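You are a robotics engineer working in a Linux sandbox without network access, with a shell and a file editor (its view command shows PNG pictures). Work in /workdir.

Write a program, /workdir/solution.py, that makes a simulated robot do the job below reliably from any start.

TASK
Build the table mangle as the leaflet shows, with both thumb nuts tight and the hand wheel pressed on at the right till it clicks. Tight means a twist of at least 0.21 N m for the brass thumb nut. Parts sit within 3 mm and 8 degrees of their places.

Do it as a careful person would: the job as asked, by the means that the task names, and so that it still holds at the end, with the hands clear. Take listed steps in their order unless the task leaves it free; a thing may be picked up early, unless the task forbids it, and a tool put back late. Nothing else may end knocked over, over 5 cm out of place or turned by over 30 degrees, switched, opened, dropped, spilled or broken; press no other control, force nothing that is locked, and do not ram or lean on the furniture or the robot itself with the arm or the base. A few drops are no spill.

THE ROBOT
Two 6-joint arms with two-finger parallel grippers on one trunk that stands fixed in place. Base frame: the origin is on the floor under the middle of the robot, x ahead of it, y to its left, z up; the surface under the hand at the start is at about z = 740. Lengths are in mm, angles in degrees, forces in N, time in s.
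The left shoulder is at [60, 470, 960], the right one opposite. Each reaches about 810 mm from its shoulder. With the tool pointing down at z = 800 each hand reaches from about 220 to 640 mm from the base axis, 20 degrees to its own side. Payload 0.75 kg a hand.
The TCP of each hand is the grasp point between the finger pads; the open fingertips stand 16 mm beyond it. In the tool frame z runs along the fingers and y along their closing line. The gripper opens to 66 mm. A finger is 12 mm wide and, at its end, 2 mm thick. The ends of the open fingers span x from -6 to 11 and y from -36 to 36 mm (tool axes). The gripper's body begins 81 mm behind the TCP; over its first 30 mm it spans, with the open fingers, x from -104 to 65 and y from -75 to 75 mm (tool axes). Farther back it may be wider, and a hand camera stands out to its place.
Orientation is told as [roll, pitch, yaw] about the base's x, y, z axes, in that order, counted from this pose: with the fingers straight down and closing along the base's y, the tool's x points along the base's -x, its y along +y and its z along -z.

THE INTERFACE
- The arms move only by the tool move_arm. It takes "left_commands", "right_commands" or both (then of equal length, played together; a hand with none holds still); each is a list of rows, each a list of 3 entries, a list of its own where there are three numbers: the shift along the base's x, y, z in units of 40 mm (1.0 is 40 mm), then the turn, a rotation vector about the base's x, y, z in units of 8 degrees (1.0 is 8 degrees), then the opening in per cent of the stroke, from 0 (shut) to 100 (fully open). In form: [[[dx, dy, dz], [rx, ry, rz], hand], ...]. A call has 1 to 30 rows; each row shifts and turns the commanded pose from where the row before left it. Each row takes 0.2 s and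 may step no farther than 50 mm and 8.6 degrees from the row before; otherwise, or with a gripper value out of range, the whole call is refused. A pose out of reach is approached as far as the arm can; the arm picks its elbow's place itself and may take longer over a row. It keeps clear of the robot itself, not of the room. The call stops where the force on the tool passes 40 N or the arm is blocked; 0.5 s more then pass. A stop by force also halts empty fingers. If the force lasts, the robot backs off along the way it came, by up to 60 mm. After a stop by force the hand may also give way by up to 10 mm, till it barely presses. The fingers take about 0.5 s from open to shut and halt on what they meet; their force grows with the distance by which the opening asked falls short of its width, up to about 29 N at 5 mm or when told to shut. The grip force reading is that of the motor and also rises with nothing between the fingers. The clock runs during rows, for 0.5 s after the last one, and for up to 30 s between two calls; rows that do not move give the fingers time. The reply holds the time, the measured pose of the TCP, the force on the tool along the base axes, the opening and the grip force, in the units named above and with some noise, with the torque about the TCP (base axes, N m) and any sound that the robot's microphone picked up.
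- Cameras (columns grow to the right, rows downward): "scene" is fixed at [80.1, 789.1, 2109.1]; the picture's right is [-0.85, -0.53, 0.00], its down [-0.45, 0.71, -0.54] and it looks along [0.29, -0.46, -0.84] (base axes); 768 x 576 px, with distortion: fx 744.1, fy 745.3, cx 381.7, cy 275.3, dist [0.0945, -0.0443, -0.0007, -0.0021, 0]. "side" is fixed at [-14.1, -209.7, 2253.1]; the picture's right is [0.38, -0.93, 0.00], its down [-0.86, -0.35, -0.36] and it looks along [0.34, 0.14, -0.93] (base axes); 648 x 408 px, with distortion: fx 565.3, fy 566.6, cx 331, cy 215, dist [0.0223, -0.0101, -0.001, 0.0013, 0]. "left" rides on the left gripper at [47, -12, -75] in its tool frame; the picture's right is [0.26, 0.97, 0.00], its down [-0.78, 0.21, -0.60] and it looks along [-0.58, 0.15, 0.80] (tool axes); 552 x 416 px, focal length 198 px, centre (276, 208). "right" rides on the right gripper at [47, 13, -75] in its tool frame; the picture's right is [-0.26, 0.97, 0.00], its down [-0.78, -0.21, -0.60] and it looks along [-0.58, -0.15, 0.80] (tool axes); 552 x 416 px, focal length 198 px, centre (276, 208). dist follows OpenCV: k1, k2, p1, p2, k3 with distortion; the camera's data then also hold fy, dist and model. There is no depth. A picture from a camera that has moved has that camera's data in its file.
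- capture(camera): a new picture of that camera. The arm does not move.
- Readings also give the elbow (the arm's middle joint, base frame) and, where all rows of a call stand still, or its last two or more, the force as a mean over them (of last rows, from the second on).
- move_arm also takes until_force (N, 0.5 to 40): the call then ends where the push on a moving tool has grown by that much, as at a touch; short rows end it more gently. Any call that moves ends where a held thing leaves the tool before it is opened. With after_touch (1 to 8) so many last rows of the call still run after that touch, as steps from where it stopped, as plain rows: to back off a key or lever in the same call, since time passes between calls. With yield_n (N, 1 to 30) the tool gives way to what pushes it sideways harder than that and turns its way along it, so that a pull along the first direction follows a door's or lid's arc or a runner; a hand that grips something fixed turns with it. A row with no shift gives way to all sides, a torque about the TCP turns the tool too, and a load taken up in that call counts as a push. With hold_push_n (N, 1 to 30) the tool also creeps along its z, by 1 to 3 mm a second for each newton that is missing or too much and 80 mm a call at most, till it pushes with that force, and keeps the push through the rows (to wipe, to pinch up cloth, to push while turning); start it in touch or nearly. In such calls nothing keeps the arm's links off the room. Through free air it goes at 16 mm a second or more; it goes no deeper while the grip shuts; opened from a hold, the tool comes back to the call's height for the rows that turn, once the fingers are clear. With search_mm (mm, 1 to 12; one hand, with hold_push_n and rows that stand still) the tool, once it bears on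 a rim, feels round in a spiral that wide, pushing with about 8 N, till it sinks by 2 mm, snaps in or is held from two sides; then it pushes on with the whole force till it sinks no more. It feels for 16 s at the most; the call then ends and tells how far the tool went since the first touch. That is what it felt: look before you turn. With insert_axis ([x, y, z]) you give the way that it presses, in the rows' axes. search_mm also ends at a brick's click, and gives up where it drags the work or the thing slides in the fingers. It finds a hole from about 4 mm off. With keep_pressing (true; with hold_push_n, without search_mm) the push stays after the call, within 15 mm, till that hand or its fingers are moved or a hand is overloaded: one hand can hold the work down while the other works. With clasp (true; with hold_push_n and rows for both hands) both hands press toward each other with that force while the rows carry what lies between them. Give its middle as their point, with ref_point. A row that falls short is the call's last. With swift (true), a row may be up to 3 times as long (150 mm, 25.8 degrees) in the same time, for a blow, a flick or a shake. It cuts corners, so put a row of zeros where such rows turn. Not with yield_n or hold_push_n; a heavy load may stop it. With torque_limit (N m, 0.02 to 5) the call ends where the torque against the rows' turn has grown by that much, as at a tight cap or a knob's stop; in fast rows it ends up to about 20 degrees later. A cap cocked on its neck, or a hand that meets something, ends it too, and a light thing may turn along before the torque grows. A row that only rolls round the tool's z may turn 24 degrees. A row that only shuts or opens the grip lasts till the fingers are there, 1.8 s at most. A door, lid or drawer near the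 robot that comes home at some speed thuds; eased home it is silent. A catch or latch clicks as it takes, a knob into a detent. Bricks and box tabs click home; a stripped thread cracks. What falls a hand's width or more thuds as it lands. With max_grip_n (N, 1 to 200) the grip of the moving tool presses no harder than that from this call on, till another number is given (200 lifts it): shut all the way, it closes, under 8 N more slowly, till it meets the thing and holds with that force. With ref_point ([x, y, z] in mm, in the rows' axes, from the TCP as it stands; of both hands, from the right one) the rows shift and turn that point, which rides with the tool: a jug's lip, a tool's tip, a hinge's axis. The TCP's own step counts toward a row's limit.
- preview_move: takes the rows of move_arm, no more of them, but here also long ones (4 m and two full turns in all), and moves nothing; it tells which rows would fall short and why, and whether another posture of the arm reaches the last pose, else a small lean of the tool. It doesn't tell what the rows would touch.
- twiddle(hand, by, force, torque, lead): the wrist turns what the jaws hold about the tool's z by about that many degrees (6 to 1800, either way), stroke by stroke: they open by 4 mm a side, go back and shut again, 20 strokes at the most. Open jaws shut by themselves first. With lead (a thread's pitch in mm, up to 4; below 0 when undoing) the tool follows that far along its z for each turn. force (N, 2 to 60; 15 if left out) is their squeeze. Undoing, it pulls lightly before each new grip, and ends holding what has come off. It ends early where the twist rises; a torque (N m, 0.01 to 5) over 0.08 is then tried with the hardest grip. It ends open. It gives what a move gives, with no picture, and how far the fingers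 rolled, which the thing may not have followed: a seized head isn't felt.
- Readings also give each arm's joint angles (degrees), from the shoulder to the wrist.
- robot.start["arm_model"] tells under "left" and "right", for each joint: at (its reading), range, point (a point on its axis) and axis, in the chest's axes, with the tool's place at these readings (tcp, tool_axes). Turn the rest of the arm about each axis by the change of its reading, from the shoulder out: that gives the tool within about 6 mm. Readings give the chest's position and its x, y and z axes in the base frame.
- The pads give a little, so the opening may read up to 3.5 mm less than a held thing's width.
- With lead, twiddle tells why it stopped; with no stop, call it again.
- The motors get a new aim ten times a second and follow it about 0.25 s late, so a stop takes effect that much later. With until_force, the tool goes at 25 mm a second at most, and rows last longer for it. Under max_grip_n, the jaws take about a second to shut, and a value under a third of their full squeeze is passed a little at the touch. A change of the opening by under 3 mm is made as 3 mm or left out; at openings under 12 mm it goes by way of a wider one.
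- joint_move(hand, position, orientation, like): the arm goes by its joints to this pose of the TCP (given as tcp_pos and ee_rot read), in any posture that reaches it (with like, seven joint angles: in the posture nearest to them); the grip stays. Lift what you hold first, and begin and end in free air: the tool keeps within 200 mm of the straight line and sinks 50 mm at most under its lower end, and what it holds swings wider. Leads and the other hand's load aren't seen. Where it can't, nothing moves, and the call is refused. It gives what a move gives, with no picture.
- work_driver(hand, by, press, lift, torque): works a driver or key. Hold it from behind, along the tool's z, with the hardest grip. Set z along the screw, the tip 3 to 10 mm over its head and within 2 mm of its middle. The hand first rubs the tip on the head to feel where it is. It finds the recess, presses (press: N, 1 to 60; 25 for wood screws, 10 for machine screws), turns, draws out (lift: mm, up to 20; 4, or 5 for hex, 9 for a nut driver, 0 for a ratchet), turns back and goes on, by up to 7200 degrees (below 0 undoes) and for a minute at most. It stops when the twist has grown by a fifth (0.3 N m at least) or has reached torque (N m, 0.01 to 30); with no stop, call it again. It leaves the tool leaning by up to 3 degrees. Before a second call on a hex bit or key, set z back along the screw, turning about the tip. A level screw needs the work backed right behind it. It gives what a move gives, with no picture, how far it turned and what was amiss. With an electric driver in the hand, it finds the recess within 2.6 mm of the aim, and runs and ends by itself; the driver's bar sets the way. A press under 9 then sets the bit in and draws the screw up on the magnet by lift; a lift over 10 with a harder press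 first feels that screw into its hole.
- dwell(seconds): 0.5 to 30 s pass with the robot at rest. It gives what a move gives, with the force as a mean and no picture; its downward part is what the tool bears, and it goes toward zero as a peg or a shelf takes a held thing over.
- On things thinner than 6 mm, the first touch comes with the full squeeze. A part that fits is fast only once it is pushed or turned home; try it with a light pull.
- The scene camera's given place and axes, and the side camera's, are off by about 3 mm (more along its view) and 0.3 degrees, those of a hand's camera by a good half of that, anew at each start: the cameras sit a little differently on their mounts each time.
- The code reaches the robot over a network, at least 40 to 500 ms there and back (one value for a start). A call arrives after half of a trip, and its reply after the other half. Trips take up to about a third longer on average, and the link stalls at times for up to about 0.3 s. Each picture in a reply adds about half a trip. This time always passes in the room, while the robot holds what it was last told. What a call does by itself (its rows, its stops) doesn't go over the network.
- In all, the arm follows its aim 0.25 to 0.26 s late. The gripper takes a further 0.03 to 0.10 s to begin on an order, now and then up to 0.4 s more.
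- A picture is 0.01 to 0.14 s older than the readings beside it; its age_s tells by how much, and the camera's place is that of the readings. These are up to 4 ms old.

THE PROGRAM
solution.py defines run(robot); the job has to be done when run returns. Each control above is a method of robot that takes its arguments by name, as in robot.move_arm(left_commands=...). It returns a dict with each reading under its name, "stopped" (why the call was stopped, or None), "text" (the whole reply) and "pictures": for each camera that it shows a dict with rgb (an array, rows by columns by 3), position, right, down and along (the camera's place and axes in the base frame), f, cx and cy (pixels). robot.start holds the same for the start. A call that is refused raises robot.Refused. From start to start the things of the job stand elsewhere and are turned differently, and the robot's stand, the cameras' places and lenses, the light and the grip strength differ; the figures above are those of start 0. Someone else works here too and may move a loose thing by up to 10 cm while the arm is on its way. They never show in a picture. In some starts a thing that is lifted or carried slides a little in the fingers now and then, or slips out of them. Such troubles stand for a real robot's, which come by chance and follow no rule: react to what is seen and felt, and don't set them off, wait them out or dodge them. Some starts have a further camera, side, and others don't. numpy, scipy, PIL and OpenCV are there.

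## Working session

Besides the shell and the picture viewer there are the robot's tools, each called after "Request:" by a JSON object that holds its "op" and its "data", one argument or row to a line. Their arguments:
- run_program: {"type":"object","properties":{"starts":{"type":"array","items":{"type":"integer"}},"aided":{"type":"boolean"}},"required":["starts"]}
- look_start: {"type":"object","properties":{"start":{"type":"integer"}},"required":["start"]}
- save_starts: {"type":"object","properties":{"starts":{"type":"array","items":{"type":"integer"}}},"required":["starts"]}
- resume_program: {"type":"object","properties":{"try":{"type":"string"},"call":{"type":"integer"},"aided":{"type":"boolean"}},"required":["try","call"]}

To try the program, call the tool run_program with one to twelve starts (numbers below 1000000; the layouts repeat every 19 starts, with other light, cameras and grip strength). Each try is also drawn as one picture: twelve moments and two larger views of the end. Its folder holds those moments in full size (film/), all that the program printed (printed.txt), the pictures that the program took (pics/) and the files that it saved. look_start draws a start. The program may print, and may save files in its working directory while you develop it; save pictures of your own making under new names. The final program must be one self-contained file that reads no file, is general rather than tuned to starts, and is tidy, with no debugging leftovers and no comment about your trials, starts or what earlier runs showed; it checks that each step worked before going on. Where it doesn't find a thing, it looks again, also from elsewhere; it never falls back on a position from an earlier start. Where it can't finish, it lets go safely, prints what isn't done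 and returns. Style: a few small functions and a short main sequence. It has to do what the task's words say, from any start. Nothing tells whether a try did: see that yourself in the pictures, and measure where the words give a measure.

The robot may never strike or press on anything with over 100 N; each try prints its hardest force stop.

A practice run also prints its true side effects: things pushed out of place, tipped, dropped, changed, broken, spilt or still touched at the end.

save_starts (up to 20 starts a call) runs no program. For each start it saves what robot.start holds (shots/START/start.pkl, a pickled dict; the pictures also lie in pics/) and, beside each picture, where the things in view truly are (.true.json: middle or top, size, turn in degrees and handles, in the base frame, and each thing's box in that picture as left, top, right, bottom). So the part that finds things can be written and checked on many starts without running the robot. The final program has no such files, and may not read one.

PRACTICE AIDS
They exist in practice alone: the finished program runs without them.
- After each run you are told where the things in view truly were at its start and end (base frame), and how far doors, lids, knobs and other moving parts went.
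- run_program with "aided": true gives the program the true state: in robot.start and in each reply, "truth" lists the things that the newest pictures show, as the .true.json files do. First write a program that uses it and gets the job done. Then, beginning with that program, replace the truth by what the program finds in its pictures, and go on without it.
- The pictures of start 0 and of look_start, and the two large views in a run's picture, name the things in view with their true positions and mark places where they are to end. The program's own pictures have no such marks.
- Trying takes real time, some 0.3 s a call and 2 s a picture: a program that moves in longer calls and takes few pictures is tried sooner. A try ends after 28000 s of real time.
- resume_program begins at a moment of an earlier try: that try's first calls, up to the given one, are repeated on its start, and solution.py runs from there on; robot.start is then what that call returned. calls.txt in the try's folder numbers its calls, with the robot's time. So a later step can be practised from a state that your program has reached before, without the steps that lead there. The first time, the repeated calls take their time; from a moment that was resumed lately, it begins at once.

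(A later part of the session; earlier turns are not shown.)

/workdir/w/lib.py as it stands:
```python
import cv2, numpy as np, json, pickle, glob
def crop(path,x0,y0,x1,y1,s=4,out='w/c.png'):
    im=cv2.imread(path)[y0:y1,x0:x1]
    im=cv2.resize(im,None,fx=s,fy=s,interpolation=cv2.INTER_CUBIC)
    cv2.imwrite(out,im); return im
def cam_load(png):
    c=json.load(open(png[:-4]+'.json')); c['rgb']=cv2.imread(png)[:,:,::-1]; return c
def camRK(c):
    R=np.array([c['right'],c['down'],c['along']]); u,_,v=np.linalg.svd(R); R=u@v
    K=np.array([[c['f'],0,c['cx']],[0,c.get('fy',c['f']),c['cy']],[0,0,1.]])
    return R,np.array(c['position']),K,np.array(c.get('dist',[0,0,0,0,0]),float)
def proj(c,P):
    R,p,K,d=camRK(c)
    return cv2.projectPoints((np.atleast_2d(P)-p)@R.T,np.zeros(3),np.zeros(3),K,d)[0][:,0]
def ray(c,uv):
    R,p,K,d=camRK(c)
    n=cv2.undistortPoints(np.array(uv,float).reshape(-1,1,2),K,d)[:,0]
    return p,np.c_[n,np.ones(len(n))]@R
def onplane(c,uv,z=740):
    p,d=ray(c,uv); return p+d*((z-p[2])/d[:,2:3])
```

Request:
{"op": "run_program", "data": {
  "starts": [2]
}}

```text
start 2: the program ran to its end; ended at 128 s after 180 calls; force stops 0; side effects: none; picture: runs/004_start2/film.png
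truly, at the start (base frame, mm): drip pan middle [432.0, -233.0, 752.0], turned -96.0 degrees; wooden bearing middle [454.0, 224.0, 753.0], turned -104.0 degrees; pressure block middle [362.0, 75.0, 754.0], turned -111.0 degrees; rubber buffer middle [465.0, -19.0, 752.0], turned -100.0 degrees; wooden bearing middle [424.0, 84.0, 753.0], turned -110.0 degrees; pressure block middle [376.0, 20.0, 754.0], turned -120.0 degrees; rubber buffer middle [407.0, -96.0, 752.0], turned -81.0 degrees; grey roller middle [688.0, 433.0, 768.0], turned 163.0 degrees; cream roller middle [612.0, 472.0, 768.0], turned -17.0 degrees; top bar middle [505.0, 404.0, 753.0], turned -85.0 degrees; feed board middle [386.0, 424.0, 746.0], turned -99.0 degrees; brass thumb nut middle [539.0, -129.0, 748.0], turned -105.0 degrees; brass thumb nut middle [543.0, -191.0, 748.0], turned -85.0 degrees; hand wheel middle [631.0, -172.0, 757.0], turned -84.0 degrees
truly, at the end (base frame, mm): drip pan middle [432.0, -233.0, 752.0], turned -96.0 degrees; wooden bearing middle [454.0, 224.0, 753.0], turned -104.0 degrees; pressure block middle [362.0, 75.0, 754.0], turned -111.0 degrees; rubber buffer middle [465.0, -19.0, 752.0], turned -100.0 degrees; wooden bearing middle [424.0, 84.0, 753.0], turned -110.0 degrees; pressure block middle [376.0, 20.0, 754.0], turned -120.0 degrees; rubber buffer middle [407.0, -96.0, 752.0], turned -81.0 degrees; grey roller middle [688.0, 433.0, 768.0], turned 163.0 degrees; cream roller middle [612.0, 472.0, 768.0], turned -17.0 degrees; top bar middle [505.0, 404.0, 753.0], turned -85.0 degrees; feed board middle [386.0, 424.0, 746.0], turned -99.0 degrees; brass thumb nut middle [539.0, -129.0, 748.0], turned -105.0 degrees; brass thumb nut middle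 [543.0, -191.0, 748.0], turned -85.0 degrees; hand wheel middle [631.0, -172.0, 757.0], turned -84.0 degrees; roller rest middle [652.0, 460.0, 748.0], turned -108.0 degrees
fl0 left 73.5 cmd [ 450.  100. 1000.] got [450.1, 102.2, 999.3] [-0.1, 0.3, -0.1] F [-1.3, 0.2, -0.1] 66.0 [43.2, 40.8, 0.0, 39.4, 0.3, 100.0, 43.2]
fl1 left 76.0 cmd [ 587.  100. 1000.] got [478.4, 101.3, 1001.1] [-0.6, -0.3, 0.2] F [-0.7, 0.0, 0.3] 66.0 [41.3, 54.0, 0.0, 13.9, 0.3, 111.5, 41.5]
fl2 left 79.1 cmd [587. 190. 950.] got [477.8, 192.4, 938.4] [0.3, 1.2, 0.2] F [4.0, -2.1, -0.2] 66.0 [33.4, 31.9, 0.0, 66.7, 0.5, 82.6, 33.5]
fl3 left 83.8 cmd [587. 230. 950.] got [476.3, 228.8, 940.6] [-2.7, 0.4, -89.8] F [3.9, -2.8, 0.6] 66.0 [29.7, 28.5, 0.0, 72.2, 1.0, 82.0, -60.3]
fl4 left 86.6 cmd [590. 310. 880.] got [476.6, 313.3, 880.8] [-22.0, -0.2, -89.4] F [-3.1, 0.1, -0.3] 66.0 [17.5, 37.8, 0.0, 70.6, 6.8, 92.6, -72.9]
fl5 left 89.3 cmd [590. 320. 850.] got [476.4, 323.2, 851.3] [-37.1, 0.2, -89.6] F [-4.3, 0.6, 0.2] 66.0 [15.2, 51.1, 0.0, 56.7, 9.7, 108.1, -74.3]
fl6 left 94.1 cmd [500. 300. 950.] got [390.7, 300.9, 947.8] [-0.5, 0.6, -0.1] F [3.6, -0.7, 0.2] 66.0 [26.6, 6.2, 0.0, 104.2, 0.8, 70.0, 26.2]
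fl7 left 97.2 cmd [490. 190. 900.] got [375.8, 194.5, 900.2] [-0.1, -9.6, -0.3] F [-1.4, 3.4, -0.3] 66.0 [44.2, 13.7, 0.0, 104.0, -7.9, 55.5, 47.9]
fl8 left 99.8 cmd [480. 190. 840.] got [370.7, 191.2, 845.1] [-0.8, -20.4, 0.2] F [1.8, -0.8, 2.1] 66.0 [48.9, 16.4, 0.0, 115.1, -25.0, 36.9, 67.5]
fl9 left 102.7 cmd [480. 100. 840.] got [367.8, 105.8, 840.1] [-0.1, -20.1, -0.5] F [-0.7, 2.8, -0.3] 66.0 [56.6, 27.1, 0.0, 98.0, -23.3, 45.7, 71.1]
fl10 left 105.6 cmd [424.  84. 810.] got [311.3, 88.9, 810.7] [-0.2, -0.2, 0.0] F [-1.7, 1.6, 0.3] 66.0 [56.6, 32.1, 0.0, 93.0, 0.0, 54.7, 56.5]
fl11 left 108.7 cmd [450. 224. 810.] got [336.3, 225.6, 807.0] [0.0, 0.5, 0.0] F [1.4, -2.2, -1.6] 66.0 [41.3, 20.3, 0.0, 115.2, 0.5, 44.8, 40.9]
fl12 left 113.3 cmd [450. 224. 810.] got [335.4, 227.8, 809.4] [-2.1, 0.2, -90.0] F [-0.1, 0.8, -0.9] 66.0 [40.7, 20.3, 0.0, 114.5, 1.6, 46.9, -50.5]
fl13 left 118.0 cmd [500. 400. 860.] got [384.8, 400.0, 858.5] [-0.7, 1.1, -0.1] F [1.7, -0.3, -1.3] 66.0 [11.6, 8.5, 0.0, 120.8, 1.1, 51.7, 10.7]
fl14 left 120.9 cmd [386. 424. 860.] got [275.7, 423.6, 865.0] [-0.8, 0.1, 0.1] F [2.4, -1.0, 0.3] 66.0 [11.4, -11.7, 0.0, 143.7, 1.1, 47.9, 10.6]
fl15 left 124.5 cmd [640. 450. 880.] got [525.8, 449.3, 881.4] [-1.0, 0.5, 0.0] F [-2.6, -0.1, -0.4] 66.0 [2.1, 27.6, 0.0, 85.4, 1.1, 67.6, 1.6]
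fl16 left 127.4 cmd [640. 360. 860.] got [524.9, 362.2, 860.5] [-0.7, 0.8, -0.3] F [-2.9, 0.7, 0.2] 66.0 [12.7, 31.3, 0.0, 83.3, 1.0, 66.1, 12.0]
```

```bash
cd /workdir; ls runs/004_start2 | head -60 | tr '\n' ' '; head -22 runs/004_start2/printed.txt | cut -c1-200; cat >> w/lib.py <<'E'
def load(p): return pickle.load(open(p,'rb'))
def sheet(files,out='w/c.png',cols=3,flip=True,s=1.0,key='pic'):
    ims=[]
    for f in files:
        im=np.ascontiguousarray(load(f)[key]['rgb'][:,:,::-1]) if f.endswith('pkl') else cv2.imread(f)
        if flip: im=cv2.rotate(im,cv2.ROTATE_180)
        im=cv2.resize(im,None,fx=s,fy=s,interpolation=cv2.INTER_CUBIC if s>1 else cv2.INTER_AREA)
        cv2.putText(im,f.split('/')[-1][:-4],(5,16),0,0.55,(0,255,255),1); ims.append(im)
    tile(ims,out,cols)
def tile(ims,out='w/c.png',cols=3):
    H=max(i.shape[0] for i in ims); W=max(i.shape[1] for i in ims)
    ims=[cv2.copyMakeBorder(i,0,H-i.shape[0],0,W-i.shape[1],0) for i in ims]
    while len(ims)%cols: ims.append(ims[0]*0)
    cv2.imwrite(out,np.vstack([np.hstack(ims[i:i+cols]) for i in range(0,len(ims),cols)]))
E
python3 -c "
import sys; sys.path.insert(0,'w')
from lib import *
sheet([f'runs/004_start2/leaf{k}.pkl' for k in range(7)]+[f'runs/004_start2/fr{k}.pkl' for k in range(2)])
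"
```

```text
calls.txt film film.png fl0.pkl fl1.pkl fl10.pkl fl11.pkl fl12.pkl fl13.pkl fl14.pkl fl15.pkl fl16.pkl fl2.pkl fl3.pkl fl4.pkl fl5.pkl fl6.pkl fl7.pkl fl8.pkl fl9.pkl fr0.pkl fr1.pkl fr10.pkl fr11.pkl fr12.pkl fr13.pkl fr2.pkl fr3.pkl fr4.pkl fr5.pkl fr6.pkl fr7.pkl fr8.pkl fr9.pkl leaf0.pkl leaf1.pkl leaf2.pkl leaf3.pkl leaf4.pkl leaf5.pkl leaf6.pkl pics printed.txt solution.py /workdir/runs/004_start2
leaf0 right 5.5 cmd [715.  20. 965.] got [478.3, -63.0, 1006.3] [0.0, -11.1, 3.4] F [-0.9, 0.8, 0.0] 66.0 [46.8, 54.7, 0.0, 12.2, -7.8, 104.9, 40.8]
leaf1 right 8.1 cmd [725. -60. 965.] got [490.9, -143.8, 996.2] [-0.5, -10.2, 3.3] F [3.6, 3.1, 0.5] 66.0 [39.5, 32.9, 0.0, 54.7, -6.4, 84.6, 36.4]
leaf2 right 10.6 cmd [ 735. -150.  965.] got [500.1, -235.0, 1000.0] [-0.1, -10.1, 3.1] F [4.0, 2.0, 1.1] 66.0 [29.9, 22.1, 0.0, 71.5, -4.7, 77.4, 27.4]
leaf3 right 13.1 cmd [ 745. -240.  965.] got [510.4, -324.3, 1002.3] [0.3, -10.1, 3.1] F [2.9, 1.5, 0.9] 66.0 [18.9, 16.3, 0.0, 79.9, -2.5, 74.1, 16.2]
leaf4 right 15.6 cmd [ 715. -240.  890.] got [478.6, -325.9, 928.2] [0.5, -10.1, 3.2] F [3.2, 0.6, -0.5] 66.0 [20.1, 14.0, 0.0, 97.9, -2.8, 58.4, 18.1]
leaf5 right 18.1 cmd [ 700. -150.  890.] got [461.7, -235.3, 936.4] [0.6, -11.2, 3.4] F [-2.8, -1.0, -0.5] 66.0 [32.4, 17.3, 0.0, 91.4, -5.5, 61.3, 31.1]
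leaf6 right 20.6 cmd [690. -70. 890.] got [451.4, -155.5, 934.5] [0.5, -11.2, 3.4] F [-2.1, -2.4, -1.0] 66.0 [41.4, 24.8, 0.0, 79.9, -7.0, 66.3, 40.2]
fr0 right 26.2 cmd [ 560. -100.  940.] got [322.3, -187.1, 986.9] [-0.6, 15.9, 56.0] F [-2.0, -2.2, -0.7] 66.0 [48.5, 16.8, 0.0, 82.9, -2.6, 95.9, -7.5]
fr1 right 29.5 cmd [ 590. -110.  880.] got [352.3, -196.7, 926.3] [20.5, 15.9, 91.6] F [-2.3, -2.6, -0.5] 66.0 [42.2, 29.4, 0.0, 77.2, 1.8, 99.1, -46.7]
fr2 right 32.2 cmd [ 590. -120.  820.] got [352.5, -206.8, 867.0] [35.8, 15.1, 95.4] F [-2.9, -1.7, 0.7] 66.0 [38.0, 40.7, 0.0, 73.9, 8.0, 103.0, -53.4]
fr3 right 35.4 cmd [590. -20. 960.] got [353.6, -104.9, 997.1] [0.5, 16.4, 86.6] F [-0.9, -0.3, -2.2] 66.0 [54.7, 33.9, 0.0, 53.6, -8.5, 106.6, -33.3]
fr4 right 40.1 cmd [590.  20. 950.] got [354.6, -64.2, 983.5] [-2.8, 16.0, -4.1] F [3.9, 3.9, 1.5] 66.0 [49.6, 40.9, 0.0, 43.9, 11.6, 106.8, 55.5]
fr5 right 43.0 cmd [500.  20. 900.] got [262.4, -65.2, 936.6] [-2.1, 6.0, -3.7] F [2.0, 3.2, 0.4] 66.0 [61.4, 24.1, 0.0, 80.2, 4.6, 80.1, 64.0]
fr6 right 45.7 cmd [480.  20. 840.] got [242.8, -67.2, 878.0] [-1.1, -4.1, -3.6] F [1.3, 3.0, -0.2] 66.0 [67.5, 23.2, 0.0, 93.5, -4.7, 63.0, 73.2]
fr7 right 48.6 cmd [480.  20. 950.] got [244.0, -67.4, 997.0] [-1.7, 14.9, -4.0] F [-1.2, -1.5, -0.7] 66.0 [59.8, 22.5, 0.0, 72.2, 12.6, 93.5, 63.5]
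fr8 right 51.9 cmd [ 480. -150.  900.] got [243.2, -234.1, 945.5] [-1.9, 15.9, -4.2] F [2.4, 2.2, -0.1] 66.0 [45.0, 0.6, 0.0, 113.3, 10.9, 78.3, 45.5]
fr9 right 54.7 cmd [ 540. -160.  820.] got [299.2, -245.9, 869.1] [-1.4, 15.7, -4.0] F [-1.8, -0.9, 0.7] 66.0 [37.5, 13.4, 0.0, 112.7, 10.1, 67.0, 36.3]
fr10 right 57.6 cmd [ 630. -170.  840.] got [389.9, -256.3, 887.7] [-1.1, 15.6, -4.1] F [-2.3, -1.3, -0.3] 66.0 [29.1, 22.7, 0.0, 93.8, 7.7, 77.4, 30.4]
fr11 right 61.0 cmd [ 430. -230.  860.] got [194.7, -316.2, 908.8] [-1.5, 15.5, -3.9] F [1.8, 0.5, 0.5] 66.0 [39.6, -12.5, 0.0, 135.8, 10.1, 69.5, 38.6]
fr12 right 64.1 cmd [400. -90. 820.] got [161.9, -179.7, 869.1] [-1.6, 15.1, -3.8] F [-1.2, -1.2, 0.9] 66.0 [62.2, 7.2, 0.0, 121.6, 15.2, 59.8, 57.1]
fr13 right 67.2 cmd [370.  30. 815.] got [134.2, -58.7, 863.0] [-1.5, 14.9, -3.9] F [-0.6, -2.7, 0.0] 66.0 [73.1, 23.7, 0.0, 97.5, 15.7, 64.7, 69.3]
```

View /workdir/w/c.png

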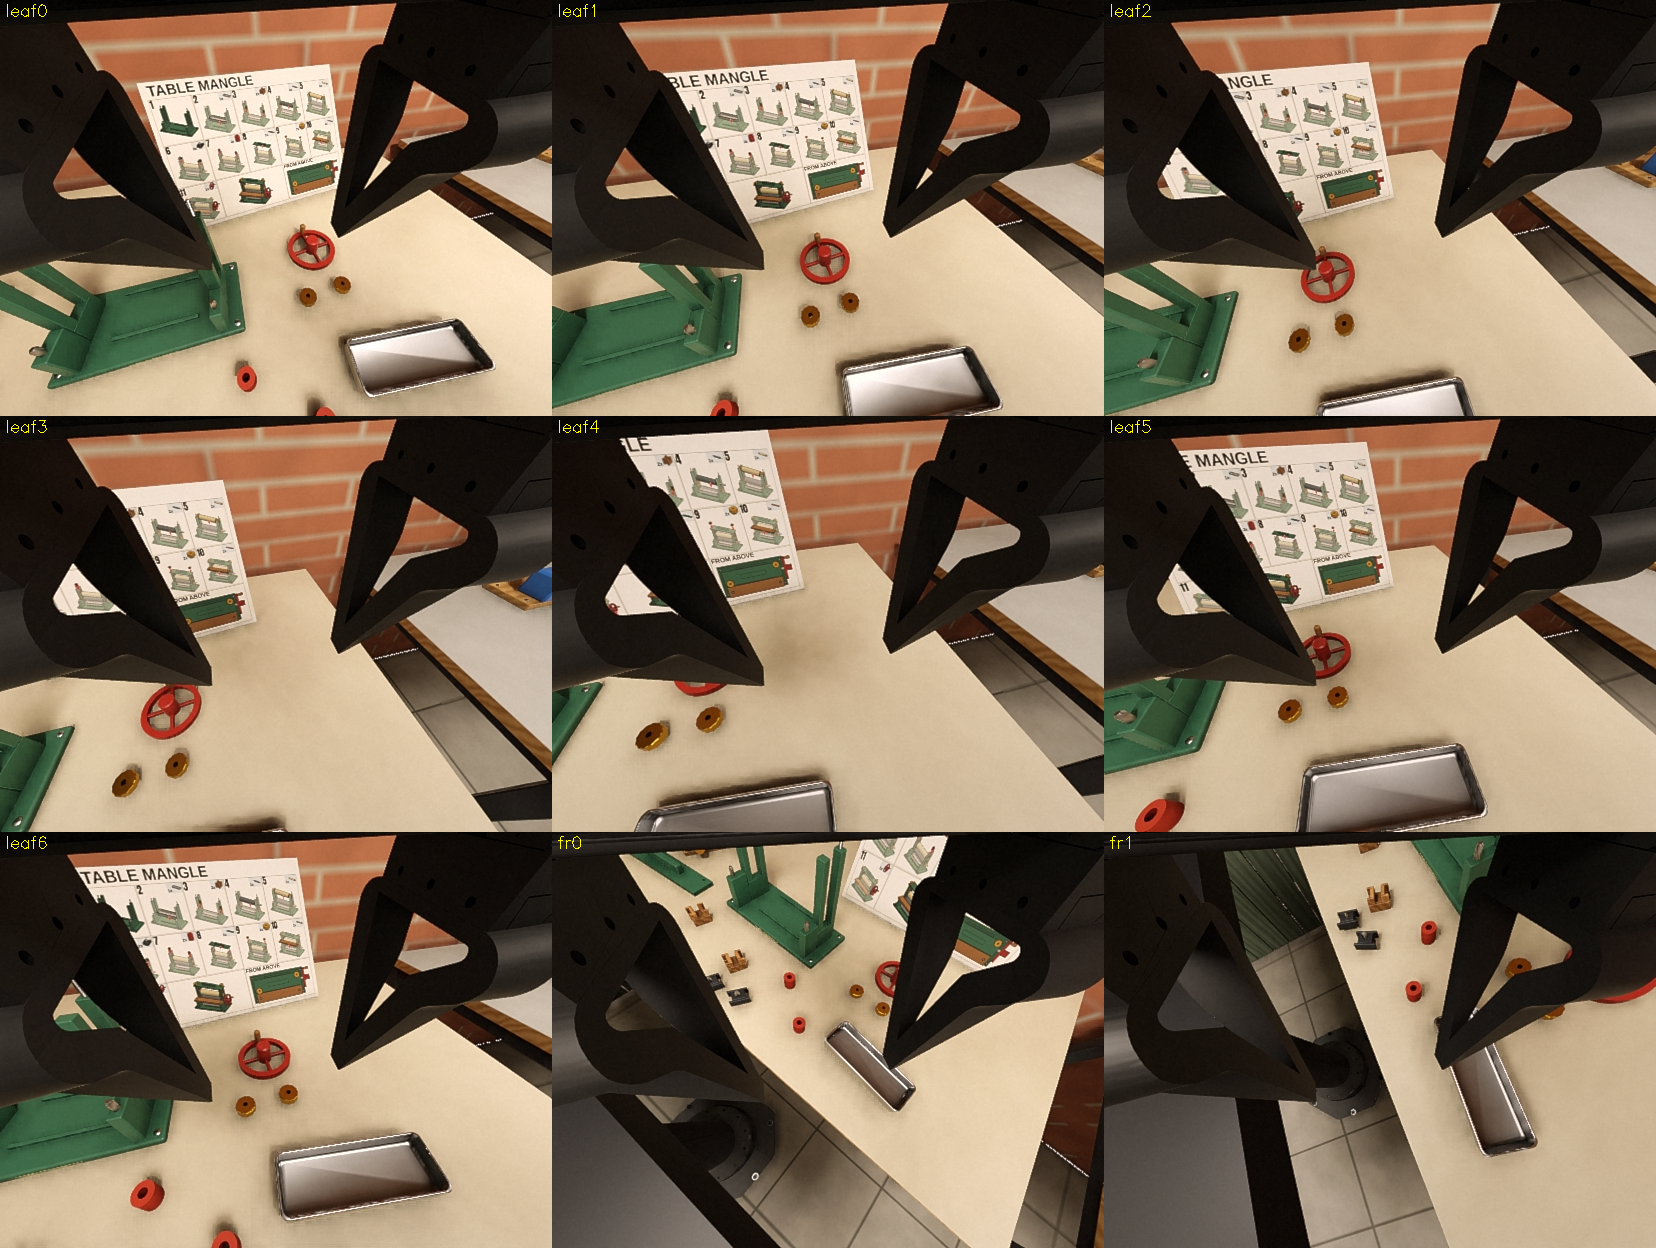

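```bash
cd /workdir; cat > w/kin.py <<'E'
import numpy as np
from scipy.spatial.transform import Rotation as Rot
R0=np.diag([-1.,1,-1])
def rx(a): a=np.radians(a); c,s=np.cos(a),np.sin(a); return np.array([[1,0,0],[0,c,-s],[0,s,c]])
def ry(a): a=np.radians(a); c,s=np.cos(a),np.sin(a); return np.array([[c,0,s],[0,1,0],[-s,0,c]])
def rz(a): a=np.radians(a); c,s=np.cos(a),np.sin(a); return np.array([[c,-s,0],[s,c,0],[0,0,1]])
def rpy(r,p,y): return rz(y)@ry(p)@rx(r)@R0
SG={'left':-1,'right':1}
def sh(h): return np.array([60,-470.*SG[h],960])
def fk(h,q):
    if len(q)==7: q=np.delete(q,2)
    s=SG[h]; R=rz(s*q[0])@ry(q[1]); e=sh(h)+R@[60,0,300]; R=R@ry(q[2]); w=e+R@[0,0,300]
    R=R@rz(s*q[3])@ry(q[4])@rz(s*q[5]); return w+R@[0,0,199.7],R,e,w
def ik(h,p,R):
    s=SG[h]; w=np.asarray(p)-199.7*R[:,2]-sh(h); a,b=np.hypot(60,300),300.; d=np.linalg.norm(w)
    if d>a+b: return None
    yaw=np.degrees(np.arctan2(w[1],w[0])); off=np.degrees(np.arctan2(60,300))
    bend=np.degrees(np.arccos((d*d-a*a-b*b)/(2*a*b)))
    q2=np.degrees(np.arctan2(np.hypot(w[0],w[1]),w[2])-np.arccos((d*d+a*a-b*b)/(2*a*d)))-off
    q3=bend+off
    M=(rz(yaw)@ry(q2+q3)).T@R
    q5=np.degrees(np.arccos(np.clip(M[2,2],-1,1))); q4=np.degrees(np.arctan2(M[1,2],M[0,2])); q6=np.degrees(np.arctan2(M[2,1],-M[2,0]))
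    return np.array([s*yaw,q2,q3,s*q4,q5,s*q6])
def ok(q): return q is not None and q[1]<69 and q[2]>20 and abs(q[3])<170 and 10<q[4]<124 and abs(q[5])<172
def lean(az,tilt,roll=0):
    "tool leaning by tilt from straight down toward azimuth az, then rolled about its z"
    return rz(az)@ry(-tilt)@R0@rz(roll)
E
python3 -c "
import sys; sys.path.insert(0,'w')
from lib import *; from kin import *
np.set_printoptions(precision=2,suppress=True,linewidth=200)
E=[];C={'left':[],'right':[]}
for f in sorted(glob.glob('runs/004_start2/*.pkl')):
    o=load(f); h=o['hand']; r=o['r']; p,R,e,w=fk(h,r[h+'_joint angles']); Rm=rpy(*r[h+'_ee_rot'])
    E.append(np.r_[(p-r[h+'_tcp_pos'])@R,Rot.from_matrix(R@Rm.T).as_rotvec(degrees=True),ik(h,r[h+'_tcp_pos'],Rm)-np.delete(r[h+'_joint angles'],2)])
    c=o['pic']; C[h].append(np.r_[Rm.T@(np.array(c['position'])-r[h+'_tcp_pos']),Rm.T@c['right'],Rm.T@c['down'],Rm.T@c['along']])
print(np.mean(E,0),np.std(E,0))
np.set_printoptions(precision=4)
for h in C: print(h,np.mean(C[h],0),np.std(C[h],0))
for s in range(5):
  d=load(f'shots/{s}/start.pkl')
  for h in C:
    c=d['pictures'][h]; Rm=rpy(*d[h+'_ee_rot']); print(s,h,np.r_[Rm.T@(np.array(c['position'])-d[h+'_tcp_pos']),Rm.T@c['right'],Rm.T@c['along']])
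sheet([f'shots/{k}/pics/000_side.png' for k in range(19)],cols=4,flip=False,s=0.72)
"
```

```text
[-0.21  0.09  0.08  0.    0.03 -0.    0.01 -0.14  0.24 -0.02 -0.12  0.06] [0.27 0.34 0.36 0.05 0.05 0.07 0.03 0.25 0.5  0.05 0.26 0.06]
left [ 46.2594 -11.6286 -76.6374   0.257    0.9664   0.0011  -0.775    0.2068  -0.5972  -0.5773   0.1527   0.8021] [0.1557 0.1026 0.157  0.0006 0.0001 0.0009 0.0004 0.0009 0.0006 0.0005 0.0008 0.0005]
right [ 47.7327  11.6502 -75.5994  -0.2552   0.9669   0.001   -0.7756  -0.2041  -0.5974  -0.5774  -0.1532   0.802 ] [0.1408 0.1904 0.1766 0.0007 0.0002 0.0005 0.0006 0.0006 0.0009 0.0009 0.0006 0.0007]
0 left [ 46.3024 -11.6712 -76.5693   0.2588   0.9659   0.0003  -0.578    0.1546   0.8013]
0 right [ 47.683   11.6717 -75.6495  -0.2542   0.9672   0.0002  -0.5774  -0.1519   0.8022]
1 left [ 46.3557 -11.7282 -76.2677   0.2566   0.9665   0.0001  -0.5752   0.1527   0.8036]
1 right [ 47.6522  11.704  -75.976   -0.256    0.9667   0.0007  -0.5759  -0.1532   0.803 ]
2 left [ 46.5128 -11.5774 -76.6685   0.257    0.9664   0.002   -0.5777   0.1519   0.802 ]
2 right [ 47.6267  11.8551 -75.5337  -0.2542   0.9672   0.0014  -0.5781  -0.153    0.8014]
3 left [ 46.5126 -11.5462 -76.5239   0.256    0.9667   0.0004  -0.5767   0.1525   0.8026]
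3 right [ 47.6927  11.5623 -75.4776  -0.2555   0.9668  -0.0008  -0.5767  -0.1517   0.8028]
4 left [ 46.4582 -11.4927 -76.4856   0.257    0.9664   0.0003  -0.5775   0.1533   0.8018]
4 right [ 47.4163  11.708  -75.6599  -0.2547   0.967   -0.0002  -0.5782  -0.152    0.8016]
```

View /workdir/w/c.png

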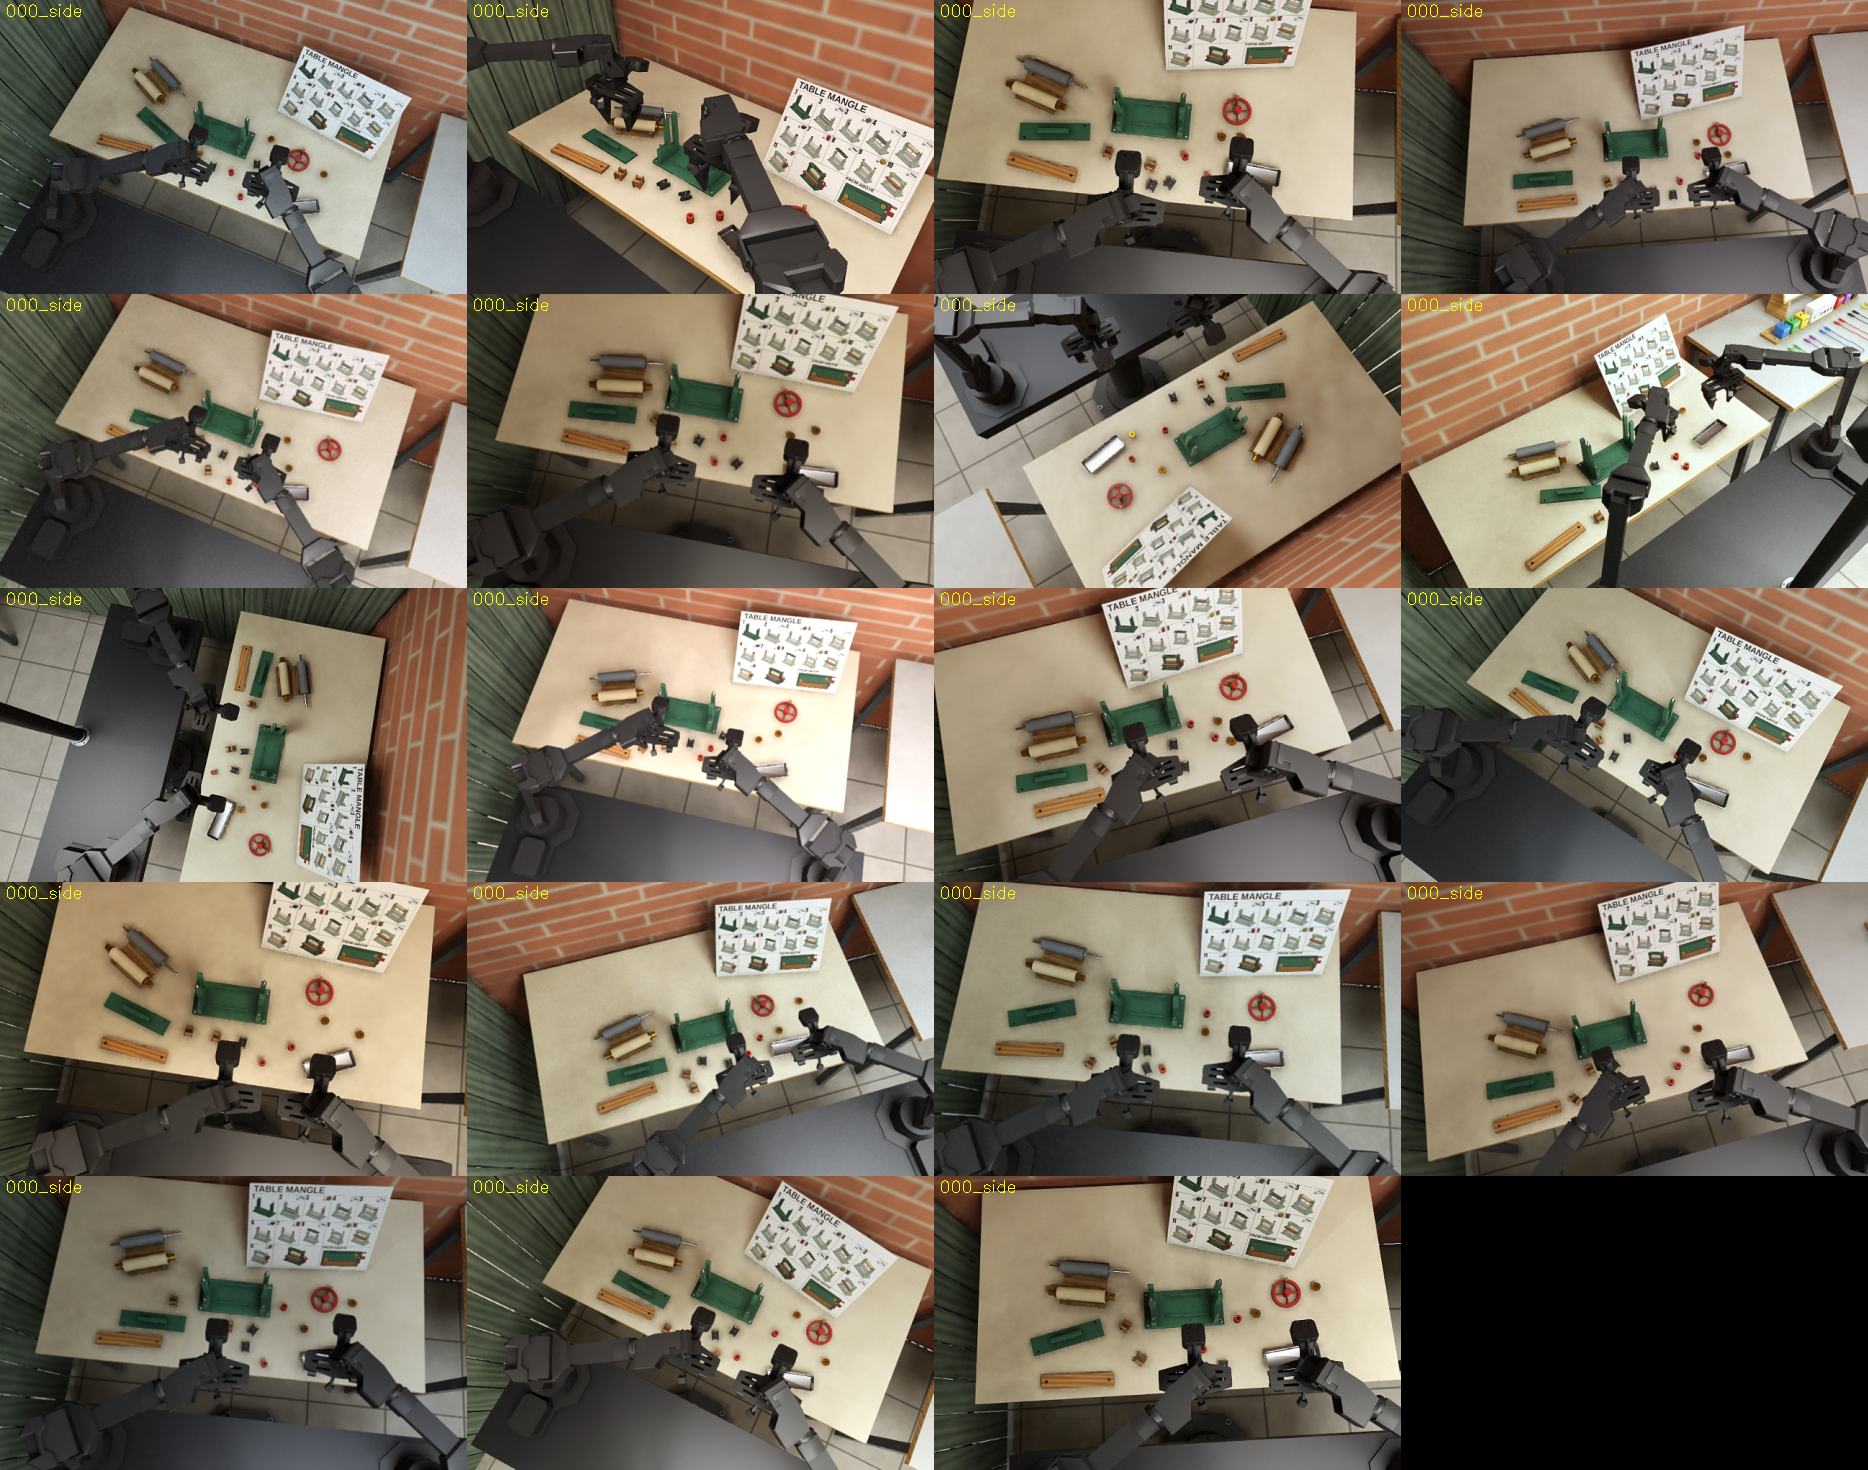

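```bash
cd /workdir; cat > dev0.py <<'E'
import numpy as np, time, pickle, cv2, os, sys
sys.path.insert(0,'/workdir/w')
from kin import *
np.set_printoptions(precision=1,suppress=True,linewidth=200)
def pose(r,h):
    return np.array(r[h+'_tcp_pos']), rpy(*r[h+'_ee_rot'])
def camtool(h):
    s=SG[h]; R=np.array([[-.256*s,.9667,0],[-.775,-.205*s,-.597],[-.577,-.153*s,.802]]).T; u,_,v=np.linalg.svd(R)
    return np.array([47,11.7*s,-76]),u@v
HAND=np.array([[x,y,z] for x,y,z in [(-6,36,16),(11,36,16),(-6,-36,16),(11,-36,16),(0,0,16),(-20,60,-40),(20,60,-40),(-20,-60,-40),(20,-60,-40),(0,0,-40)]]+[[x,y,-81] for x in(-104,-30,30,65) for y in (-75,0,75) if abs(x)<40 or y==0]+[[-104,25,-120],[-104,-25,-120]],float)
def clear(p,R,m=15):
    P=p+HAND@R.T
    if P[:,2].min()<790: return False
    for y0 in (8,192):
        if ((P[:,0]>530-m)&(P[:,0]<640+m)&(abs(P[:,1]-y0)<15+m+18)&(P[:,2]<935+m)).any(): return False
    if ((P[:,1]<130)&(P[:,2]<1060)&(P[:,0]>758+(76-P[:,1])*.13+(P[:,2]-740)*.45-35)).any(): return False
    return True
def view(h,C,T,prefer=0):
    C=np.array(C,float); a=np.array(T)-C; a/=np.linalg.norm(a); pc,Rc=camtool(h); best=None
    e=np.cross(a,[0.01,0.02,1]); e/=np.linalg.norm(e); f=np.cross(a,e)
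    for r in range(-180,180,5):
        R=np.c_[e,f,a]@rz(r)@Rc.T; p=C-R@pc; q=ik(h,p,R)
        if ok(q) and clear(p,R):
            c=abs(q[5]-prefer)*.2+abs(q[3])*.5-min(q[4],50)-min(q[2],50)
            if best is None or c<best[0]: best=(c,p,R,q)
    return best and best[1:]
class Arm:
    def __init__(s,robot,h):
        s.robot,s.h=robot,h; s.r=robot.start; s.p,s.R=pose(s.r,h); s.g=100
    def path(s,poses,g=None,**kw):
        g=s.g if g is None else g; rows=[]; p0,R0_=s.p,s.R
        for p,R in poses:
            rv=Rot.from_matrix(R@R0_.T).as_rotvec(degrees=True); d=p-p0
            n=int(max(1,np.ceil(np.linalg.norm(d)/45),np.ceil(np.linalg.norm(rv)/8.2)))
            rows+=[[list(map(float,d/n/40)),list(map(float,rv/n/8)),g]]*n; p0,R0_=p,R
        while rows:
            s.r=s.robot.move_arm(**{s.h+'_commands':rows[:30]},**kw); rows=rows[30:]
            if s.r['stopped']: print('STOP',s.r['text']); break
        s.p,s.R,s.g=p,R,g
        return s.r
    def go(s,p=None,R=None,g=None,**kw):
        return s.path([(s.p if p is None else np.array(p,float),s.R if R is None else R)],g,**kw)
    def jgo(s,p,R):
        a,b=ik(s.h,s.p,s.R),ik(s.h,p,R); n=int(abs(b-a).max()/6)+1
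        s.path([fk(s.h,a+(b-a)*k/n)[:2] for k in range(1,n+1)])
    def safe(s,p,R):
        a,b=ik(s.h,s.p,s.R),ik(s.h,p,R)
        for lift in (0,8,16,24,32):
            qs=[a+(b-a)*t-np.array([0,lift,0,0,0,0])*min(1,4*t,4-4*t) for t in np.linspace(0,1,21)]
            if all(clear(*fk(s.h,q)[:2],m=8) for q in qs[1:-1]): break
        else: print('no path'); return False
        s.path([fk(s.h,q)[:2] for q in qs[1:]]); return True
    def show(s,tag=''):
        r,h=s.r,s.h
        print(tag,h,r['t'],'err',r[h+'_tcp_pos']-s.p,r[h+'_ee_rot'],'F',r[h+'_ft_force'],r[h+'_grip_width'],r[h+'_joint angles'])
    def snap(s,tag,fixed=()):
        s.r=s.robot.dwell(seconds=0.5)
        pic=s.robot.capture(camera=s.h)['pictures'][s.h]
        o={'pic':pic,'r':{k:v for k,v in s.r.items() if k!='truth'},'hand':s.h,'cmd':(s.p,s.R)}
        for f in fixed: o[f]=s.robot.capture(camera=f)['pictures'][f]
        pickle.dump(o,open(f'{tag}.pkl','wb'))
        s.show(tag)
VR=[((640,-60,990),(830,-50,900)),((660,-150,960),(850,-130,920)),((680,-230,960),(860,-230,920)),((660,-150,880),(810,-130,820)),((680,-230,880),(810,-230,810)),
 ((520,-140,980),(590,0,860)),((560,-170,900),(590,0,850)),((480,-90,880),(590,10,830)),((440,-20,870),(590,30,830)),((450,0,1000),(590,30,850)),((530,-10,1060),(590,10,850)),((520,-60,1020),(590,10,880)),
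 ((470,-170,880),(540,-160,745)),((560,-170,880),(631,-172,755)),((380,-230,900),(432,-233,750)),((350,-60,880),(420,-60,750)),((330,30,875),(376,40,750)),((400,30,880),(376,40,750))]
VL=[((430,100,1050),(587,100,800)),((520,100,1080),(587,100,800)),((540,200,1060),(590,190,850)),((560,360,960),(590,190,850)),((560,370,880),(590,190,830)),((440,230,900),(590,190,840)),((440,100,880),(590,100,830)),((470,280,1000),(590,190,870)),
 ((370,84,875),(424,84,750)),((400,224,875),(454,224,750)),((440,290,875),(454,224,750)),((440,400,900),(505,404,750)),((330,424,900),(386,424,745)),((570,450,930),(650,450,765)),((620,330,900),(660,400,765)),((620,560,900),(660,480,765))]
if __name__=='__main__':
    for h,V in (('right',VR),('left',VL)):
        for C,T in V:
            v=view(h,C,T); print(h,C,v and v[2])
E
python3 dev0.py
cat > solution.py <<'E'
import sys; sys.path.insert(0,'/workdir')
from dev0 import *
def run(robot):
    L,R=Arm(robot,'left'),Arm(robot,'right')
    L.go([330,350,1090])
    for A,V in ((R,VR),(L,VL)):
        for k,(C,T) in enumerate(V):
            v=view(A.h,C,T)
            if v and A.safe(v[0],v[1]): A.snap(f'{A.h[0]}{k}',('scene','side'))
        A.safe(np.array([350,-350.*SG[A.h],1050]),rpy(0,0,0))
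E
```

```text
right (640, -60, 990) [29.3 68.2 20.4 29.9 25.7 57.9]
right (660, -150, 960) [22.  66.1 21.4 26.2 37.3 21.1]
right (680, -230, 960) [16.6 64.3 20.8 13.4 45.2 19.8]
right (660, -150, 880) None
right (680, -230, 880) [13.2 68.2 34.6 45.3 34.7 19.4]
right (520, -140, 980) [ 40.4  44.3  51.3  -7.3  62.  -53.8]
right (560, -170, 900) [ 27.5  52.8  50.   36.2  60.5 -77.6]
right (480, -90, 880) None
right (440, -20, 870) None
right (450, 0, 1000) None
right (530, -10, 1060) [  52.2   47.1   47.7  -44.7   50.5 -129.4]
right (520, -60, 1020) None
right (470, -170, 880) None
right (560, -170, 880) None
right (380, -230, 900) [35.3 38.  84.  -1.6 78.3  3.3]
right (350, -60, 880) None
right (330, 30, 875) None
right (400, 30, 880) None
left (430, 100, 1050) [37.9 38.6 49.8 11.8 85.5 41.1]
left (520, 100, 1080) [29.2 37.9 53.5 30.7 67.8 83.2]
left (540, 200, 1060) [ 41.8  42.   52.5 -43.2  83.9 -85.7]
left (560, 360, 960) [ 10.1  46.3  51.4  27.   89.6 -68.6]
left (560, 370, 880) [  4.4  56.   52.7  46.8  90.1 -74.1]
left (440, 230, 900) None
left (440, 100, 880) [ 48.8  45.1  69.2 -40.4  54.6  46.3]
left (470, 280, 1000) [ 27.4  24.4  80.7  -3.2  61.6 -29.2]
left (370, 84, 875) None
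left (400, 224, 875) None
left (440, 290, 875) None
left (440, 400, 900) [ 8.8 33.  91.5  1.6 68.7 -5.2]
left (330, 424, 900) [  8.1  18.6 118.8   1.5  59.4  -9.2]
left (570, 450, 930) [-4.1 51.9 50.1 18.3 85.7  6.6]
left (620, 330, 900) [ 7.7 53.8 50.2  8.4 69.7 63.2]
left (620, 560, 900) [ -3.4  54.   48.9  -4.7  73.7 -87.1]
```

```bash
cd /workdir; python3 - <<'E'
s=open('dev0.py').read()
s=s.replace("def view(h,C,T,prefer=0):","def view(h,C,T):\n    C,T=np.array(C,float),np.array(T,float)\n    for k in np.arange(0,100,8.):\n        for off in ([0,0,0],[-.5,-.5*SG[h],0],[-.5,0,.5]):\n            v=view1(h,C+k*(C-T)/np.linalg.norm(C-T)+k*np.array(off),T)\n            if v: return v\ndef view1(h,C,T,prefer=0):")
s=s.replace("P[:,2].min()<790","P[:,2].min()<783")
open('dev0.py','w').write(s)
E
python3 dev0.py | grep -c None
```

```text
0
```

Request:
{"op": "run_program", "data": {
  "starts": [2]
}}

```text
start 2: the program ran to its end; ended at 226 s after 165 calls; force stops 0; side effects: none; picture: runs/005_start2/film.png
truly, at the start (base frame, mm): drip pan middle [432.0, -233.0, 752.0], turned -96.0 degrees; wooden bearing middle [454.0, 224.0, 753.0], turned -104.0 degrees; pressure block middle [362.0, 75.0, 754.0], turned -111.0 degrees; rubber buffer middle [465.0, -19.0, 752.0], turned -100.0 degrees; wooden bearing middle [424.0, 84.0, 753.0], turned -110.0 degrees; pressure block middle [376.0, 20.0, 754.0], turned -120.0 degrees; rubber buffer middle [407.0, -96.0, 752.0], turned -81.0 degrees; grey roller middle [688.0, 433.0, 768.0], turned 163.0 degrees; cream roller middle [612.0, 472.0, 768.0], turned -17.0 degrees; top bar middle [505.0, 404.0, 753.0], turned -85.0 degrees; feed board middle [386.0, 424.0, 746.0], turned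 -99.0 degrees; brass thumb nut middle [539.0, -129.0, 748.0], turned -105.0 degrees; brass thumb nut middle [543.0, -191.0, 748.0], turned -85.0 degrees; hand wheel middle [631.0, -172.0, 757.0], turned -84.0 degrees
truly, at the end (base frame, mm): drip pan middle [432.0, -233.0, 752.0], turned -96.0 degrees; wooden bearing middle [454.0, 224.0, 753.0], turned -104.0 degrees; pressure block middle [362.0, 75.0, 754.0], turned -111.0 degrees; rubber buffer middle [465.0, -19.0, 752.0], turned -100.0 degrees; wooden bearing middle [424.0, 84.0, 753.0], turned -110.0 degrees; pressure block middle [376.0, 20.0, 754.0], turned -120.0 degrees; rubber buffer middle [407.0, -96.0, 752.0], turned -81.0 degrees; grey roller middle [688.0, 433.0, 768.0], turned 163.0 degrees; cream roller middle [612.0, 472.0, 768.0], turned -17.0 degrees; top bar middle [505.0, 404.0, 753.0], turned -85.0 degrees; feed board middle [386.0, 424.0, 746.0], turned -99.0 degrees; brass thumb nut middle [539.0, -129.0, 748.0], turned -105.0 degrees; brass thumb nut middle [543.0, -191.0, 748.0], turned -85.0 degrees; hand wheel middle [631.0, -172.0, 757.0], turned -84.0 degrees; roller rest middle [652.0, 460.0, 748.0], turned -108.0 degrees
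, -0.6] 66.0 [51.0, 40.0, 0.0, 74.3, -76.8, 33.7, -73.7]
r12 right 89.3 err [-2.8 -1.3  1.1] [-0.1, 10.1, 29.4] F [-2.3, -2.0, -0.2] 66.0 [34.3, 54.9, 0.0, 50.8, 0.8, 84.3, 4.7]
r13 right 95.5 err [-4.7 -1.7 -1.5] [18.1, 6.2, -13.3] F [-4.4, -0.8, 0.7] 66.0 [23.9, 60.2, 0.0, 41.2, 18.9, 73.2, 33.4]
r14 right 101.8 err [ 0.7 -0.7  4.7] [-1.6, 19.8, 31.6] F [0.2, 0.9, 1.0] 66.0 [34.7, 37.4, 0.0, 84.1, -0.5, 78.5, 2.9]
r15 right 108.1 err [-1.8 -3.3  0.8] [-5.1, 11.7, 29.0] F [-2.0, -3.1, 0.6] 66.0 [51.7, 53.2, 0.0, 54.6, -0.2, 85.0, 22.1]
r16 right 114.5 err [ 0.1 -4.  -0.4] [8.5, 11.3, 22.3] F [-1.7, -4.1, -0.6] 66.0 [55.6, 62.0, 0.0, 37.6, 13.4, 85.4, 32.4]
r17 right 120.7 err [-3.5 -2.1 -1.4] [3.8, 44.4, -50.8] F [-0.7, 0.3, 0.9] 66.0 [44.7, 58.4, 0.0, 56.2, 49.3, 65.3, 75.3]
l0 left 131.6 err [-1.8  5.  -2.2] [-12.7, 3.6, 3.3] F [-4.0, 2.1, -2.3] 66.0 [37.6, 37.8, 0.0, 51.8, 12.0, 84.8, 40.7]
l1 left 137.8 err [-2.3  0.7 -6.2] [-23.2, 27.1, 55.1] F [-0.1, 0.9, -0.1] 66.0 [29.6, 37.9, 0.0, 54.2, 29.5, 67.6, 83.8]
l2 left 149.0 err [-1.   2.1 -0.6] [1.8, 41.9, -130.6] F [0.0, 0.9, 0.6] 66.0 [41.5, 43.3, 0.0, 49.9, -42.0, 86.4, -87.2]
l3 left 155.3 err [0.  2.1 3. ] [-19.0, -22.0, -73.0] F [-0.2, 0.5, 0.3] 66.0 [9.7, 47.2, 0.0, 49.5, 27.5, 91.7, -68.3]
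l4 left 161.5 err [-1.7 -0.1  3.4] [-38.9, -34.9, -57.8] F [2.0, -0.6, 0.8] 66.0 [4.3, 56.4, 0.0, 51.8, 47.0, 91.6, -73.5]
l5 left 170.1 err [-0.5  2.7  3.9] [-3.7, -34.2, -23.6] F [0.0, 1.0, 0.2] 66.0 [29.9, 19.1, 0.0, 109.3, 0.4, 17.3, 4.8]
no path
l7 left 176.4 err [-4.3  1.3 -0.4] [7.5, -9.7, -58.5] F [-3.6, 1.8, -0.8] 66.0 [26.9, 24.4, 0.0, 80.6, -1.6, 62.9, -30.4]
l8 left 182.7 err [-2.1  5.7 -0.7] [-0.6, 13.5, -21.2] F [-2.9, 2.9, 0.0] 66.0 [46.4, 49.7, 0.0, 62.5, 6.4, 79.9, 23.5]
l9 left 189.0 err [-2.6 -0.9  5.1] [6.9, 18.6, -41.9] F [0.1, 0.0, 0.0] 66.0 [37.8, 40.1, 0.0, 80.7, -8.4, 77.5, -2.2]
l10 left 195.2 err [-4.8  2.7 -6.5] [-1.2, 9.9, -96.7] F [2.8, -1.3, -1.0] 66.0 [32.6, 33.3, 0.0, 94.5, -9.9, 58.0, -58.3]
no path
l12 left 201.5 err [-2.   1.   0.5] [-4.9, 17.1, -17.0] F [2.9, -1.8, -1.5] 66.0 [7.5, 18.9, 0.0, 118.5, 2.4, 60.3, -10.4]
l13 left 207.8 err [-4.8  0.5 -1. ] [-17.6, 10.7, 11.5] F [-5.8, -0.5, -0.4] 66.0 [-4.3, 51.5, 0.0, 51.5, 18.8, 85.7, 6.0]
l14 left 214.2 err [-2.4  2.7  1.3] [-9.3, 4.4, 57.6] F [-1.9, 0.2, 0.1] 66.0 [7.4, 52.9, 0.0, 51.7, 8.5, 69.0, 62.7]
l15 left 220.5 err [-4.1 -0.8 -1.6] [1.0, 3.9, -85.0] F [-5.6, 0.0, 0.6] 66.0 [-3.6, 55.5, 0.0, 46.5, -4.0, 77.1, -87.8]
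```

```bash
cd /workdir; python3 -c "
import sys; sys.path.insert(0,'w')
from lib import *
sheet([f'runs/005_start2/r{k}.pkl' for k in (0,1,2,4)],cols=2,s=1.7)
sheet([f'runs/005_start2/{k}.pkl' for k in 'r5 r6 r7 r8 r9 r10 r11 l0 l1 l2 l3 l4'.split() if glob.glob(f'runs/005_start2/{k}.pkl')],out='w/c2.png',cols=3,s=1.1)
"; ls runs/005_start2/*.pkl | xargs -n1 basename | tr '\n' ' '
```

```text
l0.pkl l1.pkl l10.pkl l12.pkl l13.pkl l14.pkl l15.pkl l2.pkl l3.pkl l4.pkl l5.pkl l7.pkl l8.pkl l9.pkl r0.pkl r1.pkl r10.pkl r11.pkl r12.pkl r13.pkl r14.pkl r15.pkl r16.pkl r17.pkl r2.pkl r3.pkl r4.pkl r5.pkl r6.pkl r7.pkl r8.pkl r9.pkl 
```

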